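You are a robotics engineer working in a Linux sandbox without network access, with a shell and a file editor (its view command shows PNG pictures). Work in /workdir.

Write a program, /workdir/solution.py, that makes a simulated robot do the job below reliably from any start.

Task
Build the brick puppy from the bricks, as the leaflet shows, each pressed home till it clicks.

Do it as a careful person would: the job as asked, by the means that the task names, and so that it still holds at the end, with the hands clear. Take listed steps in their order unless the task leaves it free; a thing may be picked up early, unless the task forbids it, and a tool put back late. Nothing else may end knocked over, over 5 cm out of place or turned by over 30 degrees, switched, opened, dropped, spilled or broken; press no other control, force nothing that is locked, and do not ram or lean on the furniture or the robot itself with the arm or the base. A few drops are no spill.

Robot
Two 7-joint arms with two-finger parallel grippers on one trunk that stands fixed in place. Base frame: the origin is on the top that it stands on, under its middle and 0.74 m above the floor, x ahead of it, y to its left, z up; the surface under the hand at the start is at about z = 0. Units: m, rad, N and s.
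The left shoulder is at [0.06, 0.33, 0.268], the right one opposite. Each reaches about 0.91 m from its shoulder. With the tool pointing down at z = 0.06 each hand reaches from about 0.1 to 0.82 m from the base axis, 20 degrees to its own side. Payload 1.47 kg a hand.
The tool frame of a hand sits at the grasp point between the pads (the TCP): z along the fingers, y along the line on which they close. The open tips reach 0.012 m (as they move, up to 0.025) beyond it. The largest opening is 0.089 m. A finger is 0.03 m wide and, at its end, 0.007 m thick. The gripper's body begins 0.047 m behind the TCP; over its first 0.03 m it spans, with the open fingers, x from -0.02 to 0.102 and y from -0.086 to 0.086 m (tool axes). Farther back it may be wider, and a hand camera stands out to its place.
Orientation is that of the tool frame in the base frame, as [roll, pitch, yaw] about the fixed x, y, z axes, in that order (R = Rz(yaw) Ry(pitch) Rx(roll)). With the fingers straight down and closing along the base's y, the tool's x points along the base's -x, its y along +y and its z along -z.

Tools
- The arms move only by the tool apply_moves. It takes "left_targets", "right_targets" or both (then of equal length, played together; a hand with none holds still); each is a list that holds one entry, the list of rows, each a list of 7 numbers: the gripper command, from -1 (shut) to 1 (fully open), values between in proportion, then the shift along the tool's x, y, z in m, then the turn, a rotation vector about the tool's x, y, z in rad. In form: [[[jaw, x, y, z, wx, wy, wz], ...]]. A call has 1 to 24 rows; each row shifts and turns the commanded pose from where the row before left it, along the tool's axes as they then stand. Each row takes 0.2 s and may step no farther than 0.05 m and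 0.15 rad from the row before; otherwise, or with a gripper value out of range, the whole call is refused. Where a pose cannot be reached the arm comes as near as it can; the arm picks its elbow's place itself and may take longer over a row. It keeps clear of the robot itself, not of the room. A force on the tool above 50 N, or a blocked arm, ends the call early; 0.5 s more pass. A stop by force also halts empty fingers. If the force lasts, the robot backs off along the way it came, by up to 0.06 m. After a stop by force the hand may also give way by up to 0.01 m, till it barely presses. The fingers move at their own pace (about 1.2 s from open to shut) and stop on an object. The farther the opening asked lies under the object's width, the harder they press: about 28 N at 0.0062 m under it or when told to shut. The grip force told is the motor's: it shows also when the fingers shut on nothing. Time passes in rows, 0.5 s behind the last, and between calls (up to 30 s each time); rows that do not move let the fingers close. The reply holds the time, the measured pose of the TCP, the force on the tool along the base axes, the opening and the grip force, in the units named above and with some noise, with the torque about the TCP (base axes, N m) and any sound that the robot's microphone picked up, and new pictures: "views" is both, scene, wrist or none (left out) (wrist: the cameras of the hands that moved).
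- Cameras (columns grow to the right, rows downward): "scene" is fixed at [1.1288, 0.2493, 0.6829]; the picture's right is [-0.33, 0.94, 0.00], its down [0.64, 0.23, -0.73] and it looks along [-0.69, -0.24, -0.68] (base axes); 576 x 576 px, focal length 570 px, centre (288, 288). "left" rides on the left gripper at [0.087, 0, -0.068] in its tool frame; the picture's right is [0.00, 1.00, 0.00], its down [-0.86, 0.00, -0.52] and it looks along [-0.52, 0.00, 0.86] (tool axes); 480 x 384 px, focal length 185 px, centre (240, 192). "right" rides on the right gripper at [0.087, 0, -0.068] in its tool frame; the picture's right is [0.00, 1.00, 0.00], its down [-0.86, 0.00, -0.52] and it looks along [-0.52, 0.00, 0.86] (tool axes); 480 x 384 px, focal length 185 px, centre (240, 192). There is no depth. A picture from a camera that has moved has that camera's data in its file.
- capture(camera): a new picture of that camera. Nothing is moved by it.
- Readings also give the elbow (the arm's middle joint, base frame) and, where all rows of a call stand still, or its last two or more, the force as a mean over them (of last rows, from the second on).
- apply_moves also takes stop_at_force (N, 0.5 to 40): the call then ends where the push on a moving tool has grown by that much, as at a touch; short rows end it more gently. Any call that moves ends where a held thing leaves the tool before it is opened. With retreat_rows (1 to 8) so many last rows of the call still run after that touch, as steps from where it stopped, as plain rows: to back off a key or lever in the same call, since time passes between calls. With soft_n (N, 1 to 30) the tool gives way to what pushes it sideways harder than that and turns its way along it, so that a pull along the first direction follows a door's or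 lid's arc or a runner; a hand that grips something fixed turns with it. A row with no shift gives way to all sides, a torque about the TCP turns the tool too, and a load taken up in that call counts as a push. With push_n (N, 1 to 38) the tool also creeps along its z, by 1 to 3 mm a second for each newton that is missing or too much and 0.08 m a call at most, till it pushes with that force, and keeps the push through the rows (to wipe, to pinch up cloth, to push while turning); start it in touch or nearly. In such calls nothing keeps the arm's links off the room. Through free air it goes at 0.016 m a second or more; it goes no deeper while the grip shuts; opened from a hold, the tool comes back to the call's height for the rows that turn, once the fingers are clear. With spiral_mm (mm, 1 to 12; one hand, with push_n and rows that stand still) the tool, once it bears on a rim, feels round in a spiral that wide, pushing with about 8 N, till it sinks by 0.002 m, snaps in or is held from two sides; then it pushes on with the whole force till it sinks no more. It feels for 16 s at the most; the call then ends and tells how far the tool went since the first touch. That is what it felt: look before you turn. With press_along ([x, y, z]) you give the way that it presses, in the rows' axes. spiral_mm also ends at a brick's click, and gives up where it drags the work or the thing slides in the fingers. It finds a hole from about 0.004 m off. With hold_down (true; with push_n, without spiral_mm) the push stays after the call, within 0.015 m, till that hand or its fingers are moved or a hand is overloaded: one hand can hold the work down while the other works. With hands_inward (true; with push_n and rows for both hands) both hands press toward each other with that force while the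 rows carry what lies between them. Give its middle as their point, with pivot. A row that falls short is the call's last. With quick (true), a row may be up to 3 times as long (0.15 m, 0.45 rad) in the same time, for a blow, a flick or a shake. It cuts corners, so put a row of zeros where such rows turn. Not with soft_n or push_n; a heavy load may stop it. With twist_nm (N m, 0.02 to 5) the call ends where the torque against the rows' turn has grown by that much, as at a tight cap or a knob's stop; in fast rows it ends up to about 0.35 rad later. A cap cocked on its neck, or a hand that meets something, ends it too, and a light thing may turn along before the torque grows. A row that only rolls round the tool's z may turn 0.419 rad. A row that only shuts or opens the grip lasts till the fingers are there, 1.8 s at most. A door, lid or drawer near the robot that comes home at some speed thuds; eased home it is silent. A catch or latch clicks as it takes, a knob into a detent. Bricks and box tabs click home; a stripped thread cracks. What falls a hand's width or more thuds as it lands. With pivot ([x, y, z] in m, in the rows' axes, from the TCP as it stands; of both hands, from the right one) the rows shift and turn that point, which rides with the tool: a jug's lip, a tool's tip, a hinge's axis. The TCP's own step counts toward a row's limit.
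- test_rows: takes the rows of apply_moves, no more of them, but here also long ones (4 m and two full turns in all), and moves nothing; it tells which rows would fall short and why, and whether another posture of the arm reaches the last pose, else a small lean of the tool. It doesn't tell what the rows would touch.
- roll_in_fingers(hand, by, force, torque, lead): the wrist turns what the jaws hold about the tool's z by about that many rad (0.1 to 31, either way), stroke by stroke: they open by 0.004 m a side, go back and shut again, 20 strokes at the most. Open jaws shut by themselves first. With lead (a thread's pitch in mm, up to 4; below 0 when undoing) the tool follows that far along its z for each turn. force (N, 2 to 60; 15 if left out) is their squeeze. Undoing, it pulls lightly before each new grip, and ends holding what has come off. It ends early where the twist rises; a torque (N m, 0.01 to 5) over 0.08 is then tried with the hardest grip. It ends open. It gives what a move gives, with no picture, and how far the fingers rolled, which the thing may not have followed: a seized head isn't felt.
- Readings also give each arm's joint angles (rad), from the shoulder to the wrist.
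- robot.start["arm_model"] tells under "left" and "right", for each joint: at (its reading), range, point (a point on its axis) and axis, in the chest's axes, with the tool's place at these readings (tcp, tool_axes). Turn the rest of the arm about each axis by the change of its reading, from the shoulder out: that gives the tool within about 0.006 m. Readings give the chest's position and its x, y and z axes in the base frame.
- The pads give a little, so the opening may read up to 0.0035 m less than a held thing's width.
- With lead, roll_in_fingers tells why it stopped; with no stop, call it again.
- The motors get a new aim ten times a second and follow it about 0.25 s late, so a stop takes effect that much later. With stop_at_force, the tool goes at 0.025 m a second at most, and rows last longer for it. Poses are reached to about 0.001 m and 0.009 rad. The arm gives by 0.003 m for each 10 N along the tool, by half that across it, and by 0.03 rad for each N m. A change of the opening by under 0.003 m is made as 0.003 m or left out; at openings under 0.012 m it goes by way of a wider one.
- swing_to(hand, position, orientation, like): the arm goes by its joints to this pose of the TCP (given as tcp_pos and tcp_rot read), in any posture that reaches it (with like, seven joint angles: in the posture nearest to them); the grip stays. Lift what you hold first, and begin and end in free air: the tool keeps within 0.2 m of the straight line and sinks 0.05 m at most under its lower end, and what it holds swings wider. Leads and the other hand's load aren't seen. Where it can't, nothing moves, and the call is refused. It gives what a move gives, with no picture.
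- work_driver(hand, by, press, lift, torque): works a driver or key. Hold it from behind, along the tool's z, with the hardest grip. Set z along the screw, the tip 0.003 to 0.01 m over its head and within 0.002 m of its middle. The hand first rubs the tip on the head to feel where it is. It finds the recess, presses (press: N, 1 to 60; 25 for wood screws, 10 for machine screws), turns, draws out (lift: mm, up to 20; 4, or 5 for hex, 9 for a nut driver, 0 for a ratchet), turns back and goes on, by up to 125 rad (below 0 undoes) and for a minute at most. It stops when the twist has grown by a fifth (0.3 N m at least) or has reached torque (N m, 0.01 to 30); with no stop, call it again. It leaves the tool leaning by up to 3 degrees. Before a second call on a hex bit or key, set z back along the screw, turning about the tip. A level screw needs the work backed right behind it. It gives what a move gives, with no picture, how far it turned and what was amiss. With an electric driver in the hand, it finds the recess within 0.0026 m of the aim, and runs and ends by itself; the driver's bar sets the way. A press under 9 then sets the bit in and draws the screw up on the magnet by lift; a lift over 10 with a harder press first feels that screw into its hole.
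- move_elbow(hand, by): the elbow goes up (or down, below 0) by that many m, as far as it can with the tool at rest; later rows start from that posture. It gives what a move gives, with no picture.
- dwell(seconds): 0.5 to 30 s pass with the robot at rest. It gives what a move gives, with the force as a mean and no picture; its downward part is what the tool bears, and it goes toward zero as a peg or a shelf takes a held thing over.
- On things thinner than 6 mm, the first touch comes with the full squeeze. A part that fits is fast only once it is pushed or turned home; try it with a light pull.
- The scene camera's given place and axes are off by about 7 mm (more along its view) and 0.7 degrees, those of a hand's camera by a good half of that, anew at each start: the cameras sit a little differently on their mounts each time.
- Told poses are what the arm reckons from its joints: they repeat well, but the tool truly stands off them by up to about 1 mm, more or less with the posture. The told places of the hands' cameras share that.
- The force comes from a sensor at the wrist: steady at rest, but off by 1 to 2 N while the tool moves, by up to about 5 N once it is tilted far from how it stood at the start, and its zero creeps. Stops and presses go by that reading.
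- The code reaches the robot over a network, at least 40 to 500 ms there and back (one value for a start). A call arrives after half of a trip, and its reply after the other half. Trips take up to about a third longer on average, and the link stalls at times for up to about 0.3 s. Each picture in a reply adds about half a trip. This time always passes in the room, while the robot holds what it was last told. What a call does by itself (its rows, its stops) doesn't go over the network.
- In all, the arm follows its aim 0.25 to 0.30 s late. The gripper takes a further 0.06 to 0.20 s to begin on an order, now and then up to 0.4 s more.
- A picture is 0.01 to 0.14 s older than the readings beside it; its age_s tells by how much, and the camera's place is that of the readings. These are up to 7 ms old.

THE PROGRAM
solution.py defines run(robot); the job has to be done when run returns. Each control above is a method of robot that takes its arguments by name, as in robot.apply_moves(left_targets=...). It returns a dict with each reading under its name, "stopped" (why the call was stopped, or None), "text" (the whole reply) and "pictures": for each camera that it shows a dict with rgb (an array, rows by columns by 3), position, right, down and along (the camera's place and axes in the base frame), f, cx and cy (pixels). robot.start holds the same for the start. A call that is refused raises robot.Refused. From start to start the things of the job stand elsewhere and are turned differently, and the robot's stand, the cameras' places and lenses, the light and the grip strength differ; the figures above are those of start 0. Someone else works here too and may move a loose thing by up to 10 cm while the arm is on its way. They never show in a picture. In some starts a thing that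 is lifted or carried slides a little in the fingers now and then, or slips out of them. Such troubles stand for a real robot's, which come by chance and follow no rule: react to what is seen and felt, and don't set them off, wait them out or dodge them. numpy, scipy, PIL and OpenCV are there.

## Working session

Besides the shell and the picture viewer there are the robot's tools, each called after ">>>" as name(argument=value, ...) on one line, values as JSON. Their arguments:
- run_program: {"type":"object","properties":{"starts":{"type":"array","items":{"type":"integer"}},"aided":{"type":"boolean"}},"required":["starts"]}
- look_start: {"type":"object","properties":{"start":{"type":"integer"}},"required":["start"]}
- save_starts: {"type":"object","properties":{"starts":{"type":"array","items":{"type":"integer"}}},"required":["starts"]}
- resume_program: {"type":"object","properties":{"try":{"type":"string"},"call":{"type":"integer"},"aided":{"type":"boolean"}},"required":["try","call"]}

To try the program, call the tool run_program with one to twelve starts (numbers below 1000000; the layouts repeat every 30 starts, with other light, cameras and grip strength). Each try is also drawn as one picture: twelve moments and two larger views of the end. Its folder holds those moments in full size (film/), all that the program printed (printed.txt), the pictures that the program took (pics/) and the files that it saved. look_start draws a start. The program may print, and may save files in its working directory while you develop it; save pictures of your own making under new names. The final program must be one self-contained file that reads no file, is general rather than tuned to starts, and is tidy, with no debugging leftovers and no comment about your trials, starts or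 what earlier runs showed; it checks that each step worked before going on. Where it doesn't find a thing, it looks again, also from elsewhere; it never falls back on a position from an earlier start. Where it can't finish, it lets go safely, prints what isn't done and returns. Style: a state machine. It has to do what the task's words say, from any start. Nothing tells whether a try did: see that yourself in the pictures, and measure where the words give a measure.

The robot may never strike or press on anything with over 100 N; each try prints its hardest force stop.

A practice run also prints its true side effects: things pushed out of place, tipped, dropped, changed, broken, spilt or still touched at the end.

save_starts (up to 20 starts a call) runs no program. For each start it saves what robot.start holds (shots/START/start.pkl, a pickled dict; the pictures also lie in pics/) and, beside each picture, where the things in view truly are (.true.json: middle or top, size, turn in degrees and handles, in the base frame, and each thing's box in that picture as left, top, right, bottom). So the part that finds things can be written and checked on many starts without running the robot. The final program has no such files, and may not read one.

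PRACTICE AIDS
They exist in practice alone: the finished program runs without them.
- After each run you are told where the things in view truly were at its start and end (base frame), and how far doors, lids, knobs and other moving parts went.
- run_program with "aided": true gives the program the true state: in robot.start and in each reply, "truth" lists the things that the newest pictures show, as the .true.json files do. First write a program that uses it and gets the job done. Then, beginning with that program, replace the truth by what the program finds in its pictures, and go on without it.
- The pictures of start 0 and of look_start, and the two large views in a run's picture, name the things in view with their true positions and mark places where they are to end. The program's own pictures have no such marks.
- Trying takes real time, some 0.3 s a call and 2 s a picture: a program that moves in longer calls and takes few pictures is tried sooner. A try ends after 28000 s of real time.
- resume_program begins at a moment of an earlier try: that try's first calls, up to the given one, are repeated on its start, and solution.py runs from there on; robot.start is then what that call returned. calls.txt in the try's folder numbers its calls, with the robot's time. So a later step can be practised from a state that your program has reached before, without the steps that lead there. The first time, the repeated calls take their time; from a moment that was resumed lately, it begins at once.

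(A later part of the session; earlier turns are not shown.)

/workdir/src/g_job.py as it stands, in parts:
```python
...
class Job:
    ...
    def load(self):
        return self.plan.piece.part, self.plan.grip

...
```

```bash
cd /workdir; cat src/f_plan.py; cat src/b_motion.py
```

```text
# ----------------------------------------------------------------------------------------------
# Choosing grips and ways
# ----------------------------------------------------------------------------------------------

LOOK_HEIGHT = 0.07          # over a grasp
CARRY_HEIGHT = 0.045        # over a place
LOOSE_HEIGHT = 0.026        # that loose parts may have
JAW_MARGIN = 0.014
SHUT_TIPS = 0.004           # the opening for pressing with the finger tips
ASTRIDE = 0.075             # the opening that spans the puppy's head
LEANS = np.array([0, .25, -.25, .5, -.45, -.6, .7, .85, 1.0, 1.12])
ALL_LEANS = np.arange(-300, 301) / 100
SKEWS = (0, .15, -.15, .3, -.3, .45, -.45)
HEADINGS = np.arange(8) * np.pi / 4


def tip_height(part):
    """How far over the part's underside the finger tips stand: over the studs round it, if they can."""
    return {COLLAR: 0.0015, TILE: 0.0025}.get(part, 0.008)


def tip_depth(opening, lean):
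    """How far under the TCP the lowest corner of the fingers is."""
    return tip_reach(opening) * np.cos(lean) + FINGER_HALF_WIDTH * abs(np.sin(lean))


def grasp(part, frame, heading, lean=0.0, roll=0.0, higher=0.0):
    """The tool pose that takes a part where it lies, and the part's width between the pads."""
    axes = rot(2, heading) @ rot(0, roll)
    rotation, up = axes @ tool_rotation(0, lean), axes[:, 2]
    corners = apply(frame, part.corners)
    width = np.ptp(corners @ rotation[:, 1])
    pad = np.array([-FINGER_HALF_WIDTH * np.clip(lean / 0.7, -1, 1), 0, tip_reach(width)])
    position = apply(frame, part.middle) - rotation @ pad
    height = (corners @ up).min() + tip_height(part) + higher + tip_depth(width, lean)
    return pose(position + (height - position @ up) * up, rotation), width


def building_grips(step):
    """The poses of the part in the tool frame with which it can be pressed on."""
    headings = (0, np.pi) if step.part.top == 'slope' else (0,)
    return [inverse(shifted(grasp(step.part, np.eye(4), heading)[0], step.grip_shift * X))
            for heading in headings]


def toppling(part, grip):
    """For each of ALL_LEANS of the tool, the part's rotation once it is let go on the table and at rest.

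    Gives with them how far it topples to get there.
    """
    rotations = tool_rotation(0, ALL_LEANS) @ grip[:3, :3]
    rising = np.gradient(((part.middle - part.hull) @ rotations[:, 2].T).max(0)) > 0
    hollows = np.flatnonzero(~rising[:-1] & rising[1:])
    rests = hollows[(np.searchsorted(hollows, np.arange(len(rising))) - rising).clip(0, len(hollows) - 1)]
    return rotations[rests], abs(ALL_LEANS[rests] - ALL_LEANS)


def righting(part, grip):
    """The lean of the tool that leaves the part nearest to standing, the tilt that is left, and the toppling."""
    rotations, topples = toppling(part, grip)
    tilts = maximum_filter1d(np.arccos(rotations[:, 2, 2].clip(-1, 1)), 31)
    best = np.where((ALL_LEANS >= LEANS.min()) & (ALL_LEANS <= LEANS.max()), tilts + topples, np.inf).argmin()
    return ALL_LEANS[best], tilts[best], topples[best]


def cheapest(choices):
    return min(filter(None, choices), key=lambda choice: choice.cost, default=None)


@dataclass(eq=False)
class Plan:
    """How a piece is taken. With a stopover it is only set down there, to be gripped anew."""
    piece: Piece
    pick: Reach
    grip: np.ndarray        # the piece's pose in the tool frame
    width: float
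    cost: float
    lean: float = 0.0
    stopover: Reach = None


class Planner:
    """Finds grips, places and ways for the arms in the world as it is known."""

    def __init__(self, arms, world):
        self.arms, self.world = arms, world
        self.shunned = []

    def shun(self, reach, times=2):
        """Notes a failure at this pose. After two, the pose is passed over."""
        self.shunned += [(reach.arm, reach.goal)] * times

    def other(self, arm):
        return self.arms[arm is self.arms[0]]

    def _reaches(self, space, goals, height):
        """Like Space.reaches; far postures cost more, and poses that have failed are passed over."""
        found = space.reaches(goals, height)
        for i, reach in enumerate(found):
            if reach:
                failures = sum(arm is space.arm and apart(tool, reach.goal) < 0.02 and
                               norm(turn_between(tool, reach.goal)) < 0.2 for arm, tool in self.shunned)
                reach.cost += 0.3 * norm((reach.joints - space.arm.joints) * JOINT_WEIGHTS) + 2 * failures
                found[i] = reach if failures < 2 else None
        return found

    def _among_pieces(self, arm, width, piece, squeeze):
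        """The space for taking this piece; its loose neighbours may be nudged by squeeze."""
        stray = piece is self.world.stray
        boxes = [other.part.box(other.pose) for other in self.world.pieces
                 if other is not piece and apart(other.pose, piece.pose) < 0.25]
        boxes = [(frame, half - squeeze) for frame, half in boxes]
        boxes += [(frame, half - stray * squeeze / 2) for frame, half in self.world.obstacle_boxes(but=piece)]
        return Space(arm, self.world.room, tool_balls(min(width + JAW_MARGIN, WIDEST)), boxes,
                     -0.003 if stray else -np.inf)

    def put(self, arm, step, grip, plate_shift=(0, 0, 0)):
        """The best way to bring the part, so gripped, to its place in the puppy."""
        plate = shifted(self.world.plate, plate_shift)
        turns = (0,) if step.part.top == 'slope' else (0, np.pi)
        goals = [plate @ step.place @ flat(0, 0, turn) @ inverse(grip) for turn in turns]
        found = self._reaches(Space(arm, self.world.room, tool_balls(2 * PITCH + JAW_MARGIN)),
                              goals, CARRY_HEIGHT)
        for reach in filter(None, found):
            reach.cost += 8 * apart(reach.goal @ CAMERA_MOUNT, plate)
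        return cheapest(found)

    def buildable(self, plate_shift=(0, 0, 0)):
        """Whether the places still to fill are all in reach."""
        return all(any(self.put(arm, step, grip, plate_shift)
                       for arm in self.arms for grip in building_grips(step))
                   for step in LEAFLET_STEPS[len(self.world.built):])

    def plate_drag(self):
        """A pose with the shut fingers just over the plate, and a shift that brings it into reach."""
        world = self.world

        def crowding(shift):
            frame, half = BASE.box(shifted(world.plate, shift))
            return sum(max(0.0, 0.06 - box_gap(piece.pose[:3, 3], frame, half)) for piece in world.pieces)

        shifts = [rot(2, heading) @ X * length for heading in HEADINGS for length in (0.045, 0.07, 0.1, 0.14)]
        spots = [(x, y, BASE.full_height + tip_reach(0) + 0.008) for x in (-0.08, 0, 0.08) for y in (-0.04, 0, 0.04)]
        goals = [pose(spot, tool_rotation(heading)) for spot in apply(world.plate, spots) for heading in HEADINGS]
        for shift in sorted(shifts, key=lambda shift: norm(shift) + 3 * crowding(shift)):
            corners = apply(shifted(world.plate, shift), BASE.corners)
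            if not (world.room.on_table(corners, 0.02).all() and leaflet_gap(corners, world.room.leaflet).min() > 0.03
                    and self.buildable(0.6 * shift) and self.buildable(shift)):
                continue
            touches = []
            for arm in self.arms:
                starts = self._reaches(Space(arm, world.room, tool_balls(0), world.obstacle_boxes()),
                                       goals, world.structure_height() + 0.02)
                ends = Space(arm, world.room, tool_balls(0)).reaches([shifted(g, shift) for g in goals], 0.0)
                touches += [start for start, end in zip(starts, ends)
                            if start and end and abs(start.joints - end.joints).max() < 1]
            if touches:
                return min(touches, key=lambda touch: touch.cost + 30 * apart(touch.goal, world.plate)), shift
        return None, None

    def _touch(self, column, top, heading, opening):
        """The best pose that has the finger tips just over this height at a column of the plate, or None."""
        world = self.world
        spot = apply(world.plate, ((column - 6) * PITCH, 0, top + tip_reach(opening) + 0.009))
        goals = [pose(spot, tool_rotation(yaw_of(world.plate) + heading + turn)) for turn in (0, np.pi)]
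        height = world.structure_height() + 0.025 - top
        return cheapest(reach for arm in self.arms if arm.hand in world.trims
                        for reach in self._reaches(Space(arm, world.room, tool_balls(opening)), goals, height))

    def firming_touches(self):
        """Ways to press on what is built: each a pose or None, the jaws' opening and the force.

        The shut tips press over the legs and on the snout. Only one finger of the open jaws gets at the bridge.
        """
        built = self.world.built
        for column in (7, BRIDGE.column, 3, 8.2):
            tops = [step.top for step in built if step.covers(column, 1)]
            if column == BRIDGE.column and BRIDGE in built:
                yield self._touch(column - 0.2 + ASTRIDE / 2 / PITCH, BRIDGE.top, QUARTER, ASTRIDE), ASTRIDE, 9
            elif column != BRIDGE.column and tops:
                yield self._touch(column, max(tops), 0, SHUT_TIPS), SHUT_TIPS, 20

    def direct(self, piece, step, squeeze=0.0):
        """The best plan that takes the piece straight to its place."""
        if piece is self.world.stray:
            return None
        plans = []
        for arm in self.arms:
            space = self._among_pieces(arm, 2 * PITCH, piece, squeeze)
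            for grip in building_grips(step):
                goals = [frame @ inverse(grip) for frame in piece.part.alike(piece.pose)]
                pick = cheapest(self._reaches(space, goals, LOOK_HEIGHT))
                put = pick and self.put(arm, step, grip)
                if put:
                    plans.append(Plan(piece, pick, grip, 2 * PITCH, pick.cost + put.cost))
        return cheapest(plans)

    def _leaning_picks(self, piece, squeeze, skews=SKEWS):
        """Ways to take a piece with a leaning hand, each with the best lean to set it down and the tilt left."""
        axes = [sign * axis for axis in piece.pose[:3, :3].T if abs(axis[2]) < 0.6 for sign in (1, -1)]
        heights = piece.part.height * np.array((0, 0.2, 0.4) if piece is self.world.stray else (0,))
        for arm, closing, skew, higher in product(self.arms, axes, skews, heights):
            heading, roll = np.arctan2(closing[1], closing[0]) - QUARTER + skew, np.arcsin(closing[2])
            goals, widths = zip(*(grasp(piece.part, piece.pose, heading, lean, roll, higher) for lean in LEANS))
            if widths[0] > WIDEST - JAW_MARGIN:
                continue
            space = self._among_pieces(arm, widths[0], piece, squeeze)
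            for lean, pick in zip(LEANS, self._reaches(space, goals, LOOK_HEIGHT)):
                if pick:
                    grip = inverse(pick.goal) @ piece.pose
                    end, tilt, topple = righting(piece.part, grip)
                    cost = (pick.cost + 6 * abs(skew) + abs(lean) + abs(end) + 6 * tilt + 4 * topple
                            + 15 * widths[0] + 4 * higher / piece.part.height)
                    yield Plan(piece, pick, grip, widths[0], cost, lean), end, tilt

    def _free_spots(self, piece):
        """Clear places on the table in easy reach, the best first."""
        world, spots = self.world, GROUND[::6, ::6].reshape(-1, 3)
        spots = spots[world.room.on_table(spots, 0.08)]
        gaps = [norm(spots - other.pose[:3, 3]) - norm(other.part.half) for other in world.pieces
                if other is not piece]
        gaps += [box_gap(spots, *box) for box in world.obstacle_boxes() + world.room.clutter]
        gaps += [leaflet_gap(spots, world.room.leaflet) - 0.04, norm(spots) - 0.15]
        ranges = np.array([norm(spots - arm.chain.shoulder * [1, 1, 0]) for arm in self.arms])
        gap = np.min(gaps + [ranges.min(0) - 0.2], axis=0)
        cost = (0.5 * norm(spots - piece.pose[:3, 3]) + norm(spots - world.plate[:3, 3])
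                + 15 * (0.075 - gap).clip(0) + 5 * (ranges.min(0) - 0.58).clip(0))
        chosen = []
        for i in np.argsort(cost):
            if gap[i] > 0.045 and all(norm(spots[i] - spot) > 0.07 for spot in chosen):
                chosen.append(spots[i])
        return chosen[:20]

    def _handy(self, piece, step):
        """Whether a piece that lies so can be taken to its place, or else be turned nearer to standing."""
        tilt = tilt_of(piece.pose)
        if tilt < 0.7:
            return self.direct(Piece(piece.part, flat(*piece.pose[:2, 3], yaw_of(piece.pose))), step) is not None
        return any(left < tilt - 0.5 for _, _, left in self._leaning_picks(piece, 0.0, SKEWS[:1]))

    def stopover(self, plan, lean, step):
        """The best way to set the piece down with this lean, where it can be taken anew."""
        arm, part = plan.pick.arm, plan.piece.part
        space = self._among_pieces(arm, plan.width, plan.piece, 0.0)
        resting = toppling(part, plan.grip)[0][abs(ALL_LEANS - lean).argmin()]
        resting = pose(-(part.hull @ resting[2]).min() * Z - resting @ part.middle * [1, 1, 0], resting)
        held = pose(rotation=tool_rotation(0, lean)) @ plan.grip
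        low = min(apply(held, part.hull)[:, 2].min(), -tip_depth(plan.width, lean) - 0.001)
        release = pose(np.r_[-apply(held, part.middle)[:2], -low], tool_rotation(0, lean))
        for spot in self._free_spots(plan.piece):
            space.boxes = space.boxes + [other.part.box(other.pose) for other in self.world.pieces if
                                         other is not plan.piece and norm(other.pose[:3, 3] - spot) < 0.2]
            found = self._reaches(space, [flat(*spot[:2], heading) @ release for heading in HEADINGS], CARRY_HEIGHT)
            for reach in sorted(filter(None, found), key=lambda reach: reach.cost
                                + 0.3 * norm((reach.joints - plan.pick.joints) * JOINT_WEIGHTS)):
                if self._handy(Piece(part, reach.goal @ inverse(release) @ resting), step):
                    return reach
        return None

    def relay(self, piece, step, squeeze=0.0):
        """The best plan that brings the piece to a better place, or sets it on its feet."""
        for plan, lean, _ in sorted(self._leaning_picks(piece, squeeze), key=lambda way: way[0].cost)[:8]:
            plan.stopover = self.stopover(plan, lean, step)
            if plan.stopover:
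                return plan
        return None

    def fetch(self, step):
        """The best plan for any loose piece of the step's kind; a stray comes first."""
        for pieces, squeeze, way in product(([self.world.stray], self.world.pieces), (0.0, 0.006),
                                            (self.direct, self.relay)):
            plan = cheapest([way(piece, step, squeeze) for piece in pieces if piece and piece.part is step.part])
< truncated lines 275-480 >
....clicks += sum(line.count('click') - line.count('pop')
                           for line in reply['text'].splitlines() if 'heard' in line)

    def _play(self, steps, views='none', **options):
        rows = [[self.jaw, *map(float, step)] for step in steps]
        reply = self.robot.apply_moves(**{f'{self.hand}_targets': [rows]}, views=views, **options)
        self._read(reply)
        return reply

    def _at(self, goal):
        return not self.stopped and norm(self.tool[:3, 3] - goal[:3, 3]) < 0.008

    def picture(self):
        """Comes to rest and takes a picture with the hand's camera."""
        pictures = self._play(np.zeros((1, 6)), 'wrist').get('pictures') or {}
        return pictures.get(self.hand) or self.robot.capture(camera=self.hand)['pictures'][self.hand]

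    def slide(self, goal, stride=0.02, touch=None):
        """Goes straight to the pose; with touch, stops at that force. Tells if it got there."""
        shift, turn = goal[:3, 3] - self.tool[:3, 3], turn_between(self.tool, goal)
        if norm(turn) < 0.009:
            turn = np.zeros(3)
        count = int(np.clip(np.ceil(max(norm(shift) / stride, norm(turn) / 0.1)), 1, 24))
        turns = Rotation.from_rotvec(np.outer(np.arange(count) / count, turn)).as_matrix()
        self._play([np.r_[axes.T @ shift, turn] / count for axes in self.tool[:3, :3] @ turns],
                   **({'stop_at_force': touch} if touch else {}))
        return self._at(goal)

    def shift(self, by, stride=0.02):
        return self.slide(shifted(self.tool, by), stride)

    def rise(self, by):
        """Goes up; where the fingers part from something, the move stops and is taken up again."""
        goal = shifted(self.tool, by * Z)
        return self.slide(goal) or self.slide(goal)

    def wait(self):
        self._play(np.zeros((5, 6)))

    def settle(self, goal, within):
        """Goes to the pose and trims till the readings agree with it."""
        for attempt in range(8):
            shift, turn = goal[:3, 3] - self.tool[:3, 3], turn_between(self.tool, goal)
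            if np.all(abs(shift) < within) and norm(turn) < 0.014:
                break
            gain = 0.7 if attempt else 1.0
            self.slide(shifted(self.tool @ twist(np.r_[0, 0, 0, gain * turn]), gain * shift), 0.01)

    def feel_down(self, depth):
        """Sinks slowly by up to this depth. Tells if it touched something."""
        self.slide(shifted(self.tool, -depth * Z), 0.001, touch=3)
        return bool(self.stopped)

    def swing(self, joints, leg=1.1):
        """Goes to the posture by the joints, in legs that the robot accepts. Tells if it got there."""
        legs = int(norm((joints - self.joints) * JOINT_WEIGHTS) / leg) + 1
        for posture in np.linspace(self.joints, joints, legs + 1)[1:]:
            goal = self.chain.tool(posture)
            try:
                self._read(self.robot.swing_to(
                    hand=self.hand, position=goal[:3, 3].tolist(), like=posture.tolist(),
                    orientation=Rotation.from_matrix(goal[:3, :3]).as_euler('xyz').tolist()))
            except self.robot.Refused:
                if leg < 0.3 or not self.swing(posture, 0.2):
                    return False
            if not self._at(goal):
                return False
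        return True

    def raise_elbow(self):
        try:
            self._read(self.robot.move_elbow(hand=self.hand, by=0.05))
        except self.robot.Refused:
            pass

    def set_jaws(self, opening):
        jaw = float(np.clip(2 * opening / WIDEST - 1, -1, 1))
        if abs(jaw - self.jaw) > 0.02:
            self.jaw = jaw
            self._play(np.zeros((2, 6)))

    def nudge(self, step, stride):
        """Adds a small shift and turn, in the tool's axes, to the arm's aim."""
        count = int(np.clip(np.ceil(norm(step[:3]) / stride), 1, 24))
        self._play([step / count] * count)

    def press(self, force, done, slant=np.zeros(3)):
        """Presses down till done() or this force, and eases off. Gives the least height reached.

        The arm gives outward and tips under a load. Its aim makes up for both, lest the plate be
        dragged or a joint be prised open. The slant is the sideways push for each newton of load.
        """
        start, rest, rest_torque, aim = self.tool, self.force, self.torque, np.zeros(6)
        to_tool, lowest = start[:3, :3].T, start[2, 3]
        outward = (start[:3, 3] - self.chain.shoulder) * [1, 1, 0]

        def offset():
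            return np.r_[to_tool @ (self.tool - start)[:3, 3], turn_between(start, self.tool)]

        for _ in range(14):
            load = self.force - rest
            if done() or load[2] > force:
                break
            down = np.clip(0.0005 * (force - load[2]), 0.001, 0.003)
            sideways = load * [1, 1, 0] + slant * (load[2] + down / GIVE_ALONG)
            shift = GIVE_ACROSS * sideways - down * (Z + 0.3 * outward / norm(outward))
            step = np.r_[to_tool @ shift, GIVE_ROUND * to_tool @ (self.torque - rest_torque) - offset()[3:]]
            self.nudge(step, 0.0012)
            aim = offset() if self.stopped else aim + step
            lowest = min(lowest, self.tool[2, 3])
        self.nudge(offset() - aim + np.r_[0.004 * to_tool @ slant, 0, 0, 0], 0.002)
        return lowest

    def balls(self, postures=None):
        """Balls (x, y, z, radius) that cover the arm as it stands, or in these postures."""
        postures = self.joints[None] if postures is None else postures
        middles, radii = self.chain.balls(postures, tool_balls(self.opening))
        return np.column_stack([middles.reshape(-1, 3), np.tile(radii, len(postures))])


# ----------------------------------------------------------------------------------------------
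# Planning round the things in the room
# ----------------------------------------------------------------------------------------------

# The robot's fixed parts: boxes (pose, half sizes) and rods (end, end, radius).
POLE_BRACKET = (pose((-0.018, 0, 0.075)), np.array([0.083, 0.028, 0.015]))
POLE_RODS = [((0, 0, -0.02), (0, 0, 0.02), 0.05), ((0, 0, 0.08), (-0.2, 0, 0.85), 0.025)]
COLUMN_RODS = [(foot + start, foot + end, radius) for foot in SHOULDER * [(1, 1, 0), (1, -1, 0)]
               for start, end, radius in (((0, 0, 0), SHOULDER[2] * Z, 0.05), ((0, 0, -0.01), (0, 0, 0), 0.064),
                                          ((-0.04, 0, 0.04), (-0.085, 0, 0.04), 0.025))]
FIXED_RODS = POLE_RODS + COLUMN_RODS
TRAVEL_GAP = 0.02
RANDOM = np.random.default_rng(0)
# The robot refuses to come nearer than this to its columns, its other arm and that arm's shoulder.
COLUMN_GAP, ARM_GAP, SHOULDER_GAP = 0.018, 0.09, 0.14
WRIST_GAP = 0.027           # between a wrist and its own shoulder


def box_gap(points, frame, half):
    beyond = abs((points - frame[:3, 3]) @ frame[:3, :3]) - half
    return norm(beyond.clip(0)) + beyond.max(-1).clip(max=0)


def rod_gap(points, start, end, radius):
    along = np.subtract(end, start)
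    share = ((points - start) @ along / (along @ along)).clip(0, 1)
    return norm(points - start - share[..., None] * along) - radius


def ball_gap(points, balls):
    return (cdist(points.reshape(-1, 3), balls[:, :3]) - balls[:, 3]).min(-1).reshape(points.shape[:-1])


def leaflet_gap(points, frame):
    x, y, z = np.moveaxis(apply(inverse(frame), points), -1, 0)
    back, up = LEAFLET_TOP / norm(LEAFLET_TOP)
    across = np.max([z * back - y * up, z - LEAFLET_TOP[1], y - LEAFLET_DEPTH], axis=0)
    beyond = np.stack([abs(x) - LEAFLET_HALF_WIDTH, across], axis=-1)
    return norm(beyond.clip(0)) + beyond.max(-1).clip(max=0)


def part_balls(part, grip):
    """Balls that cover a held part, in the tool frame."""
    xs = np.linspace(-1, 1, round(part.half[0] / 0.008)) * (part.half[0] - 0.008)
    middles = [(x, y, part.height / 2) for x in xs for y in (-0.008, 0.008)]
    return np.column_stack([apply(grip, middles), np.full(len(middles), 0.012)])


@dataclass(eq=False)
class Reach:
    """A tool pose for an arm, with the pose that it is approached from and the posture there."""
    arm: Arm
    goal: np.ndarray
    hover: np.ndarray
    joints: np.ndarray
    cost: float


class Space:
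    """The room as one arm meets it.

    tool: the balls on its tool; boxes: things that its hand keeps off; floor: the height that its
    fingers and their load keep over; others: balls that stand for the other arm.
    """

    def __init__(self, arm, room, tool, boxes=(), floor=-np.inf, others=None):
        self.arm, self.chain, self.room, self.tool = arm, arm.chain, room, tool
        self.boxes, self.floor, self.others = [*boxes, *room.clutter, POLE_BRACKET], floor, others
        self.far_shoulder = arm.chain.shoulder * [1, -1, 1]

    def gaps(self, q):
        """The least gap to anything, for each posture. The shoulder needs less room: its gaps count twice."""
        middles, radii = self.chain.balls(q, self.tool)
        gap = middles[..., 2] - np.where(radii > 0.0125, max(self.floor, 0), self.floor)
        for normal, offset in self.room.walls:
            gap = np.minimum(gap, offset - middles[..., :2] @ normal)
        if self.room.leaflet is not None:
            gap = np.minimum(gap, leaflet_gap(middles, self.room.leaflet) - 0.006)
        for rod in POLE_RODS:
            gap = np.minimum(gap, rod_gap(middles, *rod))
        gap = np.minimum(gap, norm(middles - self.far_shoulder) - SHOULDER_GAP)
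        if self.others is not None:
            gap = np.minimum(gap, ball_gap(middles, self.others) - ARM_GAP)
        outer = middles[:, ARM_BALLS:]
        near = [rod_gap(outer, *rod) - COLUMN_GAP for rod in COLUMN_RODS]
        near += [box_gap(outer, *box) for box in self.boxes]
        kept = WRIST_GAP * (np.arange(ARM_BALLS, len(radii)) < len(radii) - len(self.tool))
        near += [norm(outer - middles[:, i, None]) - radii[i] - kept for i in range(INNER_BALLS)]
        gap[:, ARM_BALLS:] = np.minimum(gap[:, ARM_BALLS:], np.min(near, axis=0))
        return ((gap - radii) * np.where(np.arange(len(radii)) < INNER_BALLS, 2, 1)).min(-1)

    def reaches(self, goals, height, least=0.003):
        """For each goal the best way to reach it from so high over it, or None."""
        hovers = [shifted(goal, height * Z) for goal in goals]
        (at_goal, goal_cost), (at_hover, hover_cost) = map(self.chain.postures, (goals, hovers))
        change = abs(at_goal[:, :, None] - at_hover[:, None]).max(-1)
        pairing = np.where(change < 0.7, hover_cost[:, None] + 2 * change, np.inf)
        at_hover = np.take_along_axis(at_hover, pairing.argmin(-1)[..., None], axis=1)
        cost = (goal_cost + pairing.min(-1)) / 2
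        found = [None] * len(goals)
        ranked = np.argsort(cost, axis=1)
        for choices in (ranked[:, :1], ranked[:, 1:7]):
            pairs = [(i, j) for i, row in enumerate(choices) for j in row if np.isfinite(cost[i, j])
                     and (found[i] is None or found[i].cost > cost[i, j] + 0.3)]
            if not pairs:
                continue
            low, high = at_goal[tuple(zip(*pairs))], at_hover[tuple(zip(*pairs))]
            gaps = self.gaps(np.vstack([low, (2 * low + high) / 3, (low + 2 * high) / 3, high]))
            for (i, j), gap in zip(pairs, gaps.reshape(4, -1).T):
                total = cost[i, j] + 80 * max(0.0, least + 0.012 - gap.min())
                if gap.min() > least and gap[3] > 0.008 and (found[i] is None or total < found[i].cost):
                    found[i] = Reach(self.arm, goals[i], hovers[i], at_hover[i, j], total)
        return found

    def _waypoints(self, start, goal, count):
        """Postures to pass through: the ends lifted or tucked, and some times count random ones."""
        points = [posture + np.r_[a[0], np.zeros(5), b[6]]
                  for posture in TUCKED for a in (start, goal) for b in (start, goal)]
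        for end in (start, goal):
            tool = self.chain.tool(end)
            inward = (self.chain.shoulder - tool[:3, 3]) * [1, 1, 0]
            shifts = np.vstack([np.outer((0.04, 0.09, 0.16, 0.26), Z),
                                RANDOM.uniform((-0.08, -0.08, 0), (0.08, 0.08, 0.3), (count, 3))
                                + RANDOM.uniform(-0.1, 0.4, (count, 1)) * inward])
            q, cost = self.chain.postures([shifted(tool, shift) for shift in shifts])
            cost = 0.3 * cost + abs(q - end).sum(-1)
            points += [choices[c.argmin()] for choices, c in zip(q, cost) if np.isfinite(c.min())]
        mixed = np.array(points)[RANDOM.integers(len(points), size=count)]
        for joint in (0, 6):
            share = RANDOM.uniform(-0.4, 1.4, count).clip(0, 1)
            mixed[:, joint] = start[joint] + share * (goal[joint] - start[joint])
        noise = RANDOM.normal(size=(count, 7)) * [0.3, 0.25, 0.2, 0.3, 0, 0.1, 0.4]
        noise[:, 5] -= noise[:, 1] + noise[:, 3]
        limits = self.chain.limits
        return np.vstack(points + [mixed, (mixed + noise).clip(limits[:, 0] + 0.1, limits[:, 1] - 0.1)])

    def route(self, start, goal):
        """Postures that lead from start to goal in straight moves of the joints, or None."""
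        ends = self.gaps(np.array([start, goal]))

        def margin(q):
            away = norm((q[:, None] - [start, goal]) * JOINT_WEIGHTS)
            eased = ends - 0.003 + 0.02 * (away - 0.1).clip(0)
            return np.minimum(eased.min(-1), max(min(TRAVEL_GAP, ends.max()), 0.008))

        def passable(a, b):
            q = np.linspace(a, b, int(norm((b - a) * JOINT_WEIGHTS) / 0.025) + 3)
            return all(np.all(self.gaps(part) >= margin(part)) for part in (q[2::5], q))

        if passable(start, goal):
            return [goal]
        nodes, known = np.array([start, goal]), {(0, 1): False}
        for count in (0, 4, 8, 12):
            more = self._waypoints(start, goal, count)
            more = more[(self.gaps(more) > margin(more)) & (cdist(more, nodes).min(1) > 0.01)]
            nodes = np.vstack([nodes, more])
            lengths = cdist(nodes * JOINT_WEIGHTS, nodes * JOINT_WEIGHTS) + 0.15
            for i, j in known:
                if not known[i, j]:
                    lengths[i, j] = lengths[j, i] = np.inf
            while True:
                before = dijkstra(lengths, indices=0, return_predecessors=True)[1]
                path = [1]
                while path[0] > 0:
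                    path.insert(0, before[path[0]])
                if path[0] < 0:
                    break
                legs = list(zip(path, path[1:]))
                for i, j in [legs[0], legs[-1]] + legs[1:-1]:
                    if (i, j) not in known:
                        known[i, j] = passable(nodes[i], nodes[j])
                    if not known[i, j]:
                        lengths[i, j] = lengths[j, i] = np.inf
                        break
                else:
                    return list(nodes[path[1:]])
        return None
```

```bash
cd /workdir; d=runs/027_start2127; python - <<'E'
import json,glob,os,numpy as np
d='runs/027_start2127'
t={int(l.split()[0]):float(l.split()[1]) for l in open(d+'/calls.txt') if l.split() and l.split()[0].isdigit()}
for f in sorted(glob.glob(d+'/pics/*.json')):
    j=json.load(open(f)); n=int(os.path.basename(f).split('_')[0])
    if 330<=n<=520:
        print(os.path.basename(f), t.get(n), np.round(j['position'],3), np.round(j['along'],2))
E
head -5 $d/calls.txt; ls $d/film
```

```text
330_left.json 668.3 [0.379 0.189 0.171] [-0.35  0.39 -0.86]
335_left.json 678.3 [0.378 0.188 0.136] [-0.35  0.39 -0.86]
344_left.json 691.9 [0.377 0.189 0.181] [-0.35  0.38 -0.86]
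347_left.json 695.5 [0.529 0.394 0.171] [-0.28  0.43 -0.86]
352_left.json 700.5 [0.531 0.394 0.101] [-0.28  0.43 -0.86]
356_left.json 704.8 [0.279 0.3   0.191] [ 0.34 -0.39 -0.86]
363_left.json 711.6 [0.279 0.299 0.154] [ 0.34 -0.39 -0.86]
372_left.json 722.0 [0.278 0.299 0.201] [ 0.35 -0.38 -0.86]
375_left.json 725.9 [0.466 0.151 0.17 ] [ 0.24 -0.46 -0.86]
380_left.json 732.3 [0.464 0.148 0.101] [ 0.26 -0.44 -0.86]
384_left.json 736.5 [0.3   0.275 0.19 ] [ 0.35 -0.39 -0.85]
392_left.json 747.0 [0.298 0.276 0.155] [ 0.35 -0.38 -0.86]
395_left.json 751.3 [0.298 0.276 0.154] [ 0.35 -0.38 -0.86]
401_left.json 763.0 [0.298 0.277 0.155] [ 0.35 -0.38 -0.86]
410_left.json 777.5 [0.297 0.277 0.154] [ 0.35 -0.38 -0.86]
421_left.json 795.1 [0.298 0.278 0.155] [ 0.34 -0.38 -0.86]
424_left.json 799.1 [0.295 0.279 0.154] [ 0.36 -0.38 -0.86]
430_left.json 809.3 [0.295 0.28  0.154] [ 0.36 -0.38 -0.86]
432_left.json 812.2 [0.295 0.281 0.154] [ 0.36 -0.38 -0.86]
440_left.json 827.3 [0.294 0.282 0.199] [ 0.36 -0.38 -0.85]
446_right.json 837.7 [0.098 0.176 0.17 ] [-0.19 -0.48 -0.86]
452_right.json 849.6 [0.101 0.174 0.101] [-0.22 -0.47 -0.85]
459_right.json 865.4 [0.37  0.203 0.19 ] [-0.36  0.38 -0.85]
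463_right.json 874.5 [0.37  0.202 0.155] [-0.36  0.38 -0.85]
472_right.json 892.3 [0.368 0.202 0.2  ] [-0.36  0.37 -0.86]
481_right.json 913.5 [-0.098 -0.149  0.114] [ 0.77 -0.48 -0.41]
497_right.json 943.9 [0.24  0.054 0.167] [ 0.36  0.37 -0.85]
503_right.json 957.1 [0.305 0.056 0.167] [-0.38  0.36 -0.85]
505_right.json 961.6 [0.304 0.121 0.168] [-0.36 -0.37 -0.86]
507_right.json 964.9 [0.238 0.12  0.168] [ 0.37 -0.36 -0.86]
509_right.json 969.6 [0.239 0.12  0.228] [ 0.37 -0.36 -0.86]
513_left.json 979.5 [0.724 0.314 0.177] [-0.52  0.   -0.86]
515_left.json 983.3 [0.7   0.099 0.177] [-0.37  0.36 -0.86]
517_right.json 987.5 [0.153 0.02  0.247] [ 0.52  0.   -0.86]
1 1.2 s move_elbow
2 2.1 s apply_moves
3 3.1 s move_elbow
4 4.2 s apply_moves
5 5.1 s apply_moves
00_0s.png
01_68s.png
02_136s.png
03_191s.png
04_272s.png
05_376s.png
06_626s.png
07_857s.png
08_1058s.png
09_1241s.png
10_1531s.png
11_1792s.png
```

```bash
cd /workdir; sed -n 272,338p src/f_plan.py; sed -n 1,140p src/b_motion.py; sed -n 478,505p runs/027_start2127/calls.txt
```

```text
        for pieces, squeeze, way in product(([self.world.stray], self.world.pieces), (0.0, 0.006),
                                            (self.direct, self.relay)):
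            plan = cheapest([way(piece, step, squeeze) for piece in pieces if piece and piece.part is step.part])
            if plan:
                return plan
        return None

    def open_space(self, arm, load=None, others=None):
        """The space for travelling, with a load (part, grip) or without."""
        tool = np.vstack([tool_balls(arm.opening)] + ([part_balls(*load)] if load else []))
        floor = max(LOOSE_HEIGHT, self.world.structure_height() * self.world.plate_lost)
        return Space(arm, self.world.room, tool, self.world.obstacle_boxes(), floor, others)

    def _in_sight(self, tool, point):
        """Whether the robot's columns leave the hand's camera a clear line to the point."""
        line = np.linspace((tool @ CAMERA_MOUNT)[:3, 3], point * [1, 1, 0], 20)
        gaps = np.min([rod_gap(line, *rod) for rod in FIXED_RODS], axis=0)
        return gaps.min() > min(0.02, gaps[-1] - 0.005)

    def viewpoint(self, point, height, arms=None, headings=HEADINGS):
        """The best pose from which a hand's camera looks down at the point."""
        for up, back in ((0, -0.04), (0, 0.02), (0.06, -0.03), (0.06, 0.06), (0.12, 0.14), (0.2, 0.26)):
            goals = [pose(point * [1, 1, 0] + (height + up) * Z - back * rot(2, heading) @ X,
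                          tool_rotation(heading)) for heading in headings]
            best = cheapest(reach for arm in arms or self.arms
                            for reach in self._reaches(self.open_space(arm), goals, 0.0)
                            if reach and self._in_sight(reach.goal, point))
            if best:
                return best
        return None

    def parkings(self, arm, swept):
        """Folded postures of this arm that are clear of the swept balls, the best first."""
        goals = [pose(arm.chain.shoulder + rot(2, bearing) @ (radius, 0, up), tool_rotation(bearing + turn))
                 for bearing in np.arange(-1.8, 1.0, 0.2) * arm.chain.mirror[1]
                 for radius, up in ((0.2, 0.08), (0.26, 0.08), (0.36, 0.08), (0.3, 0.18), (0.42, 0.16))
                 for turn in (np.pi, QUARTER, -QUARTER)]
        found = list(filter(None, self._reaches(self.open_space(arm), goals, 0.0)))
        for reach in found:
            balls = arm.balls(reach.joints[None])[INNER_BALLS:]
            reach.cost += 40 * max(0.0, 0.2 - (ball_gap(balls[:, :3], swept) - balls[:, 3]).min())
        return [reach.joints for reach in sorted(found, key=lambda reach: reach.cost)[:6]]

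    def _make_way(self, arm, swept, gap):
        """Parks the arm if it is nearer than this to the swept balls."""
        balls = arm.balls()[INNER_BALLS:]
        if (ball_gap(balls[:, :3], swept) - balls[:, 3]).min() < gap:
            for parking in self.parkings(arm, swept):
                way = self.open_space(arm, others=self.other(arm).balls()).route(arm.joints, parking)
                if way and all(arm.swing(posture) for posture in way):
                    break

    def travel(self, arm, joints, load=None):
        """Moves the arm to the posture; the other arm makes way first. Tells if it got there."""
        other = self.other(arm)
        for gap in (ARM_GAP + 0.04, 0.25):
            route = self.open_space(arm, load).route(arm.joints, joints)
            if route is None:
                return False
            ends = [arm.joints] + route
            self._make_way(other, arm.balls(np.vstack([np.linspace(a, b, 8) for a, b in zip(ends, route)])), gap)
            route = self.open_space(arm, load, other.balls()).route(arm.joints, joints)
            if route and all(arm.swing(posture) for posture in route):
                return True
            if arm.stopped:
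                break
        return False


# ----------------------------------------------------------------------------------------------
# The arms: kinematics, shape and moves
# ----------------------------------------------------------------------------------------------

SHOULDER = np.array([0.06, -0.33, 0.268])
UPPER_ARM = np.array([0.0525, 0, 0.293])
FOREARM = np.array([-0.0775, 0, 0.3425])
WRIST = np.array([-0.076, 0, 0.247])
FLANGE_TO_TOOL = np.diag([-1.0, -1.0, 1.0])
POINTING_DOWN = np.diag([-1.0, 1.0, -1.0])
WIDEST = 0.0888
FINGER_HALF_WIDTH = 0.015
GIVE_ALONG, GIVE_ACROSS, GIVE_ROUND = 0.0003, 0.0002, 0.03     # of the tool, for each N or N m
JOINT_WEIGHTS = np.array([1, 1.5, 0.7, 1.2, 0.4, 0.4, 0.15])
TUCKED = np.array([(0, -0.8, 0, 1.8, 0, 2.14, 0), (0, -1.0, 0, 2.2, 0, 1.94, 0)])
WRIST_SWIVELS = np.array([0, .06, -.06, .15, -.15, .3, -.3, .5, -.5, .8, -.8, 1.2, -1.2])

# Balls (x, y, z, radius) that cover links 1 to 6 of the right arm, each in its link's frame.
LINK_BALLS = [np.array(balls) for balls in (
    [(0, -.005, 0, .052), (0, .04, 0, .05), (0, .08, 0, .054)],
    [(0, .08, .06, .05), (0, .075, .115, .052), (0, 0, .105, .052), (0, 0, .18, .048)],
    [(.015, 0, .24, .05), (.0525, .025, .293, .05), (.0525, -.03, .293, .05), (.0525, -.08, .293, .052)],
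    [(-.035, -.08, .045, .048), (-.07, -.07, .09, .05), (-.0775, -.005, .1, .05), (-.0775, 0, .15, .045),
     (-.0775, 0, .2, .045)],
    [(0, -.04, -.115, .04), (0, -.06, -.075, .036), (0, -.06, -.035, .036), (0, -.05, 0, .042)],
    [(0, .015, 0, .047), (-.04, .01, 0, .048), (-.076, 0, -.005, .047), (-.076, 0, .055, .043)])]
INNER_BALLS = sum(map(len, LINK_BALLS[:2]))
ARM_BALLS = sum(map(len, LINK_BALLS[:4]))
HAND_BALLS = np.array([
    (0, .024, -.073, .03), (0, -.024, -.073, .03), (0, .015, -.11, .037), (0, -.015, -.11, .037),
    (0, 0, -.15, .044), (-.04, 0, -.103, .028), (.092, 0, -.083, .021), (.06, 0, -.105, .013)])


def tip_reach(opening):
    """How far the finger tips stand beyond the TCP."""
    return np.interp(opening, [0, .016, .032, .045, .06, .075, WIDEST],
                     [.0246, .0252, .0247, .0234, .0211, .0172, .0121])


def tool_balls(opening):
    """Balls that cover the gripper, in the tool frame."""
    tip, inner = tip_reach(opening), opening / 2
    finger = [(x, inner + y, tip - back, r) for x in (-.01, 0, .01)
              for y, back, r in ((.0035, .005, .005), (.006, .018, .007), (.007, .034, .008))]
    finger += [(0, inner + .014, tip - .053, .018), (0, .75 * inner + .04, 1.5 * tip - .088, .013)]
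    finger = np.array(finger)
    return np.vstack([HAND_BALLS, finger, finger * [1, -1, 1, 1]])


def tool_rotation(heading, lean=0.0):
    """Fingers down, the camera facing the heading; a positive lean lifts the camera's side."""
    return rot(2, heading) @ POINTING_DOWN @ rot(1, lean)


def turned(rotations, vectors):
    return np.einsum('...ij,...j->...i', rotations, vectors)


class Chain:
    """The kinematics of one arm. The left arm is the mirror image of the right."""

    def __init__(self, hand, limits):
        self.mirror = np.array([1.0, -1.0 if hand == 'left' else 1.0, 1.0])
        self.shoulder = SHOULDER * self.mirror
        self.limits = np.array(limits)

    def _links(self, q):
        axes, links = np.eye(3), []
        origin = np.broadcast_to(SHOULDER, q.shape[:-1] + (3,))
        for joint in range(6):
            if joint in (3, 4):
                origin = origin + axes @ (UPPER_ARM if joint == 3 else FOREARM)
            axes = axes @ rot(1 if joint % 2 else 2, q[..., joint])
            links.append((axes, origin))
        return links, (axes @ rot(2, q[..., 6]) @ FLANGE_TO_TOOL, origin + axes @ WRIST)

    def tool(self, q):
        axes, origin = self._links(np.asarray(q))[1]
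        return pose(origin * self.mirror, axes * np.outer(self.mirror, self.mirror))

    def balls(self, q, carried):
        """Middles (postures, balls, 3) and radii of the arm's balls and those on its tool."""
        links, tool = self._links(q)
        groups = LINK_BALLS + [carried * [*self.mirror, 1]]
        middles = [origin[:, None] + balls[:, :3] @ axes.transpose(0, 2, 1)
                   for (axes, origin), balls in zip(links + [tool], groups)]
        return np.concatenate(middles, axis=1) * self.mirror, np.vstack(groups)[:, 3]

    def postures(self, frames):
        """Joint angles (poses, choices, 7) that reach the poses, and how awkward each is."""
        frames = np.asarray(frames)
        flange = frames[:, :3, :3] * np.outer(self.mirror, self.mirror) @ FLANGE_TO_TOOL
        reach = frames[:, :3, 3] * self.mirror - SHOULDER
        to_flange = reach - WRIST[2] * flange[:, :, 2]
        level, in_plane = (np.arctan2(np.sum(across * flange[:, :, 0], 1), np.sum(across * flange[:, :, 1], 1))
                           for across in (np.cross(Z, to_flange), np.cross(to_flange, flange[:, :, 2])))
        q7 = np.column_stack([level[:, None] + WRIST_SWIVELS, in_plane[:, None] + WRIST_SWIVELS[:3]])
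        wrist_side, shoulder_side = np.repeat([[1, 1, -1, -1], [1, -1, 1, -1]], q7.shape[1], axis=1)
        q7 = np.tile(q7, 4)
        axes6 = flange[:, None] @ rot(2, -q7)
        to_wrist = reach[:, None] - axes6 @ WRIST
        upper, fore = norm(UPPER_ARM), norm(FOREARM)
        bend = (norm(to_wrist) ** 2 - upper ** 2 - fore ** 2) / (2 * upper * fore)
        straight = np.arctan2(UPPER_ARM[0], UPPER_ARM[2]) - np.arctan2(FOREARM[0], FOREARM[2])
        q4 = straight + np.arccos(bend.clip(-1, 1))
        in4 = rot(1, -q4) @ UPPER_ARM + FOREARM
        in6 = turned(axes6.swapaxes(-1, -2), to_wrist)
        fold = in4[..., 2] / np.hypot(in6[..., 0], in6[..., 2])
        q6 = wrist_side * np.arccos(fold.clip(-1, 1)) - np.arctan2(in6[..., 0], in6[..., 2])
        in5 = turned(rot(1, q6), in6)
        q5 = np.arctan2(0, in4[..., 0]) - np.arctan2(in5[..., 1], in5[..., 0])
        axes3 = axes6 @ rot(1, -q6) @ rot(2, -q5) @ rot(1, -q4)
        q1 = np.arctan2(shoulder_side * axes3[..., 1, 2], shoulder_side * axes3[..., 0, 2])
        q2 = shoulder_side * np.arccos(axes3[..., 2, 2].clip(-1, 1))
        q3 = np.arctan2(shoulder_side * axes3[..., 2, 1], -shoulder_side * axes3[..., 2, 0])
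        q = np.stack([q1, q2, q3, q4, wrap(q5), wrap(q6), wrap(q7)], axis=-1)
        room = np.minimum(q - self.limits[:, 0], self.limits[:, 1] - q)
        cost = (0.6 * abs(q3) + 0.3 * abs(q[..., 4]) + 3 * (0.25 - room).clip(0).sum(-1)
                + 2 * (straight + 0.6 - q4).clip(0) + 25 * (-1.2 - q2).clip(0))
        usable = (bend < 0.994) & (abs(fold) < 1 + 1e-9) & (room.min(-1) > 0.04) & (abs(q3) < 1.5)
        return q, np.where(usable, cost, np.inf)


class Arm:
    """One arm: its latest readings and its moves."""

    def __init__(self, robot, hand):
        self.robot, self.hand = robot, hand
        self.chain = Chain(hand, robot.start['arm_model'][hand]['range'])
        self.jaw, self.clicks = 1.0, 0
        self._read(robot.start)

    def _read(self, reply):
        def reading(name):
            return np.array(reply[f'{self.hand}_{name}'], float)
        self.tool = pose(reading('tcp_pos'), Rotation.from_euler('xyz', reading('tcp_rot')).as_matrix())
        self.joints, self.force, self.torque = map(reading, ('joint angles', 'ft_force', 'ft_torque'))
        self.opening = float(reading('grip_width'))
478 906.5 s swing_to
479 907.5 s apply_moves
480 910.9 s swing_to
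481 913.5 s swing_to
482 914.3 s apply_moves
483 917.5 s swing_to
484 919.8 s swing_to
485 920.8 s apply_moves
486 925.6 s swing_to
487 927.3 s swing_to
488 929.8 s swing_to
489 930.7 s apply_moves
490 932.4 s swing_to
491 933.9 s swing_to
492 935.3 s swing_to
493 936.2 s apply_moves
494 939.1 s swing_to
495 941.0 s swing_to
496 943.0 s swing_to
497 943.9 s apply_moves
498 947.2 s swing_to
499 949.0 s swing_to
500 950.8 s swing_to
501 951.7 s apply_moves
502 955.0 s swing_to
503 957.1 s swing_to
504 958.0 s apply_moves
505 961.6 s swing_to
```

```bash
cd /workdir; python - <<'E'
from PIL import Image
d='runs/027_start2127/pics/'
ims=[Image.open(d+n+'.png').convert('RGB') for n in ('481_right','497_right','503_right','505_right')]
W=Image.new('RGB',(1440,1152))
for i,im in enumerate(ims): W.paste(im.resize((720,576),Image.LANCZOS),((i%2)*720,(i//2)*576))
W.save('v/f2127.png')
E
```

```text
(no output)
```

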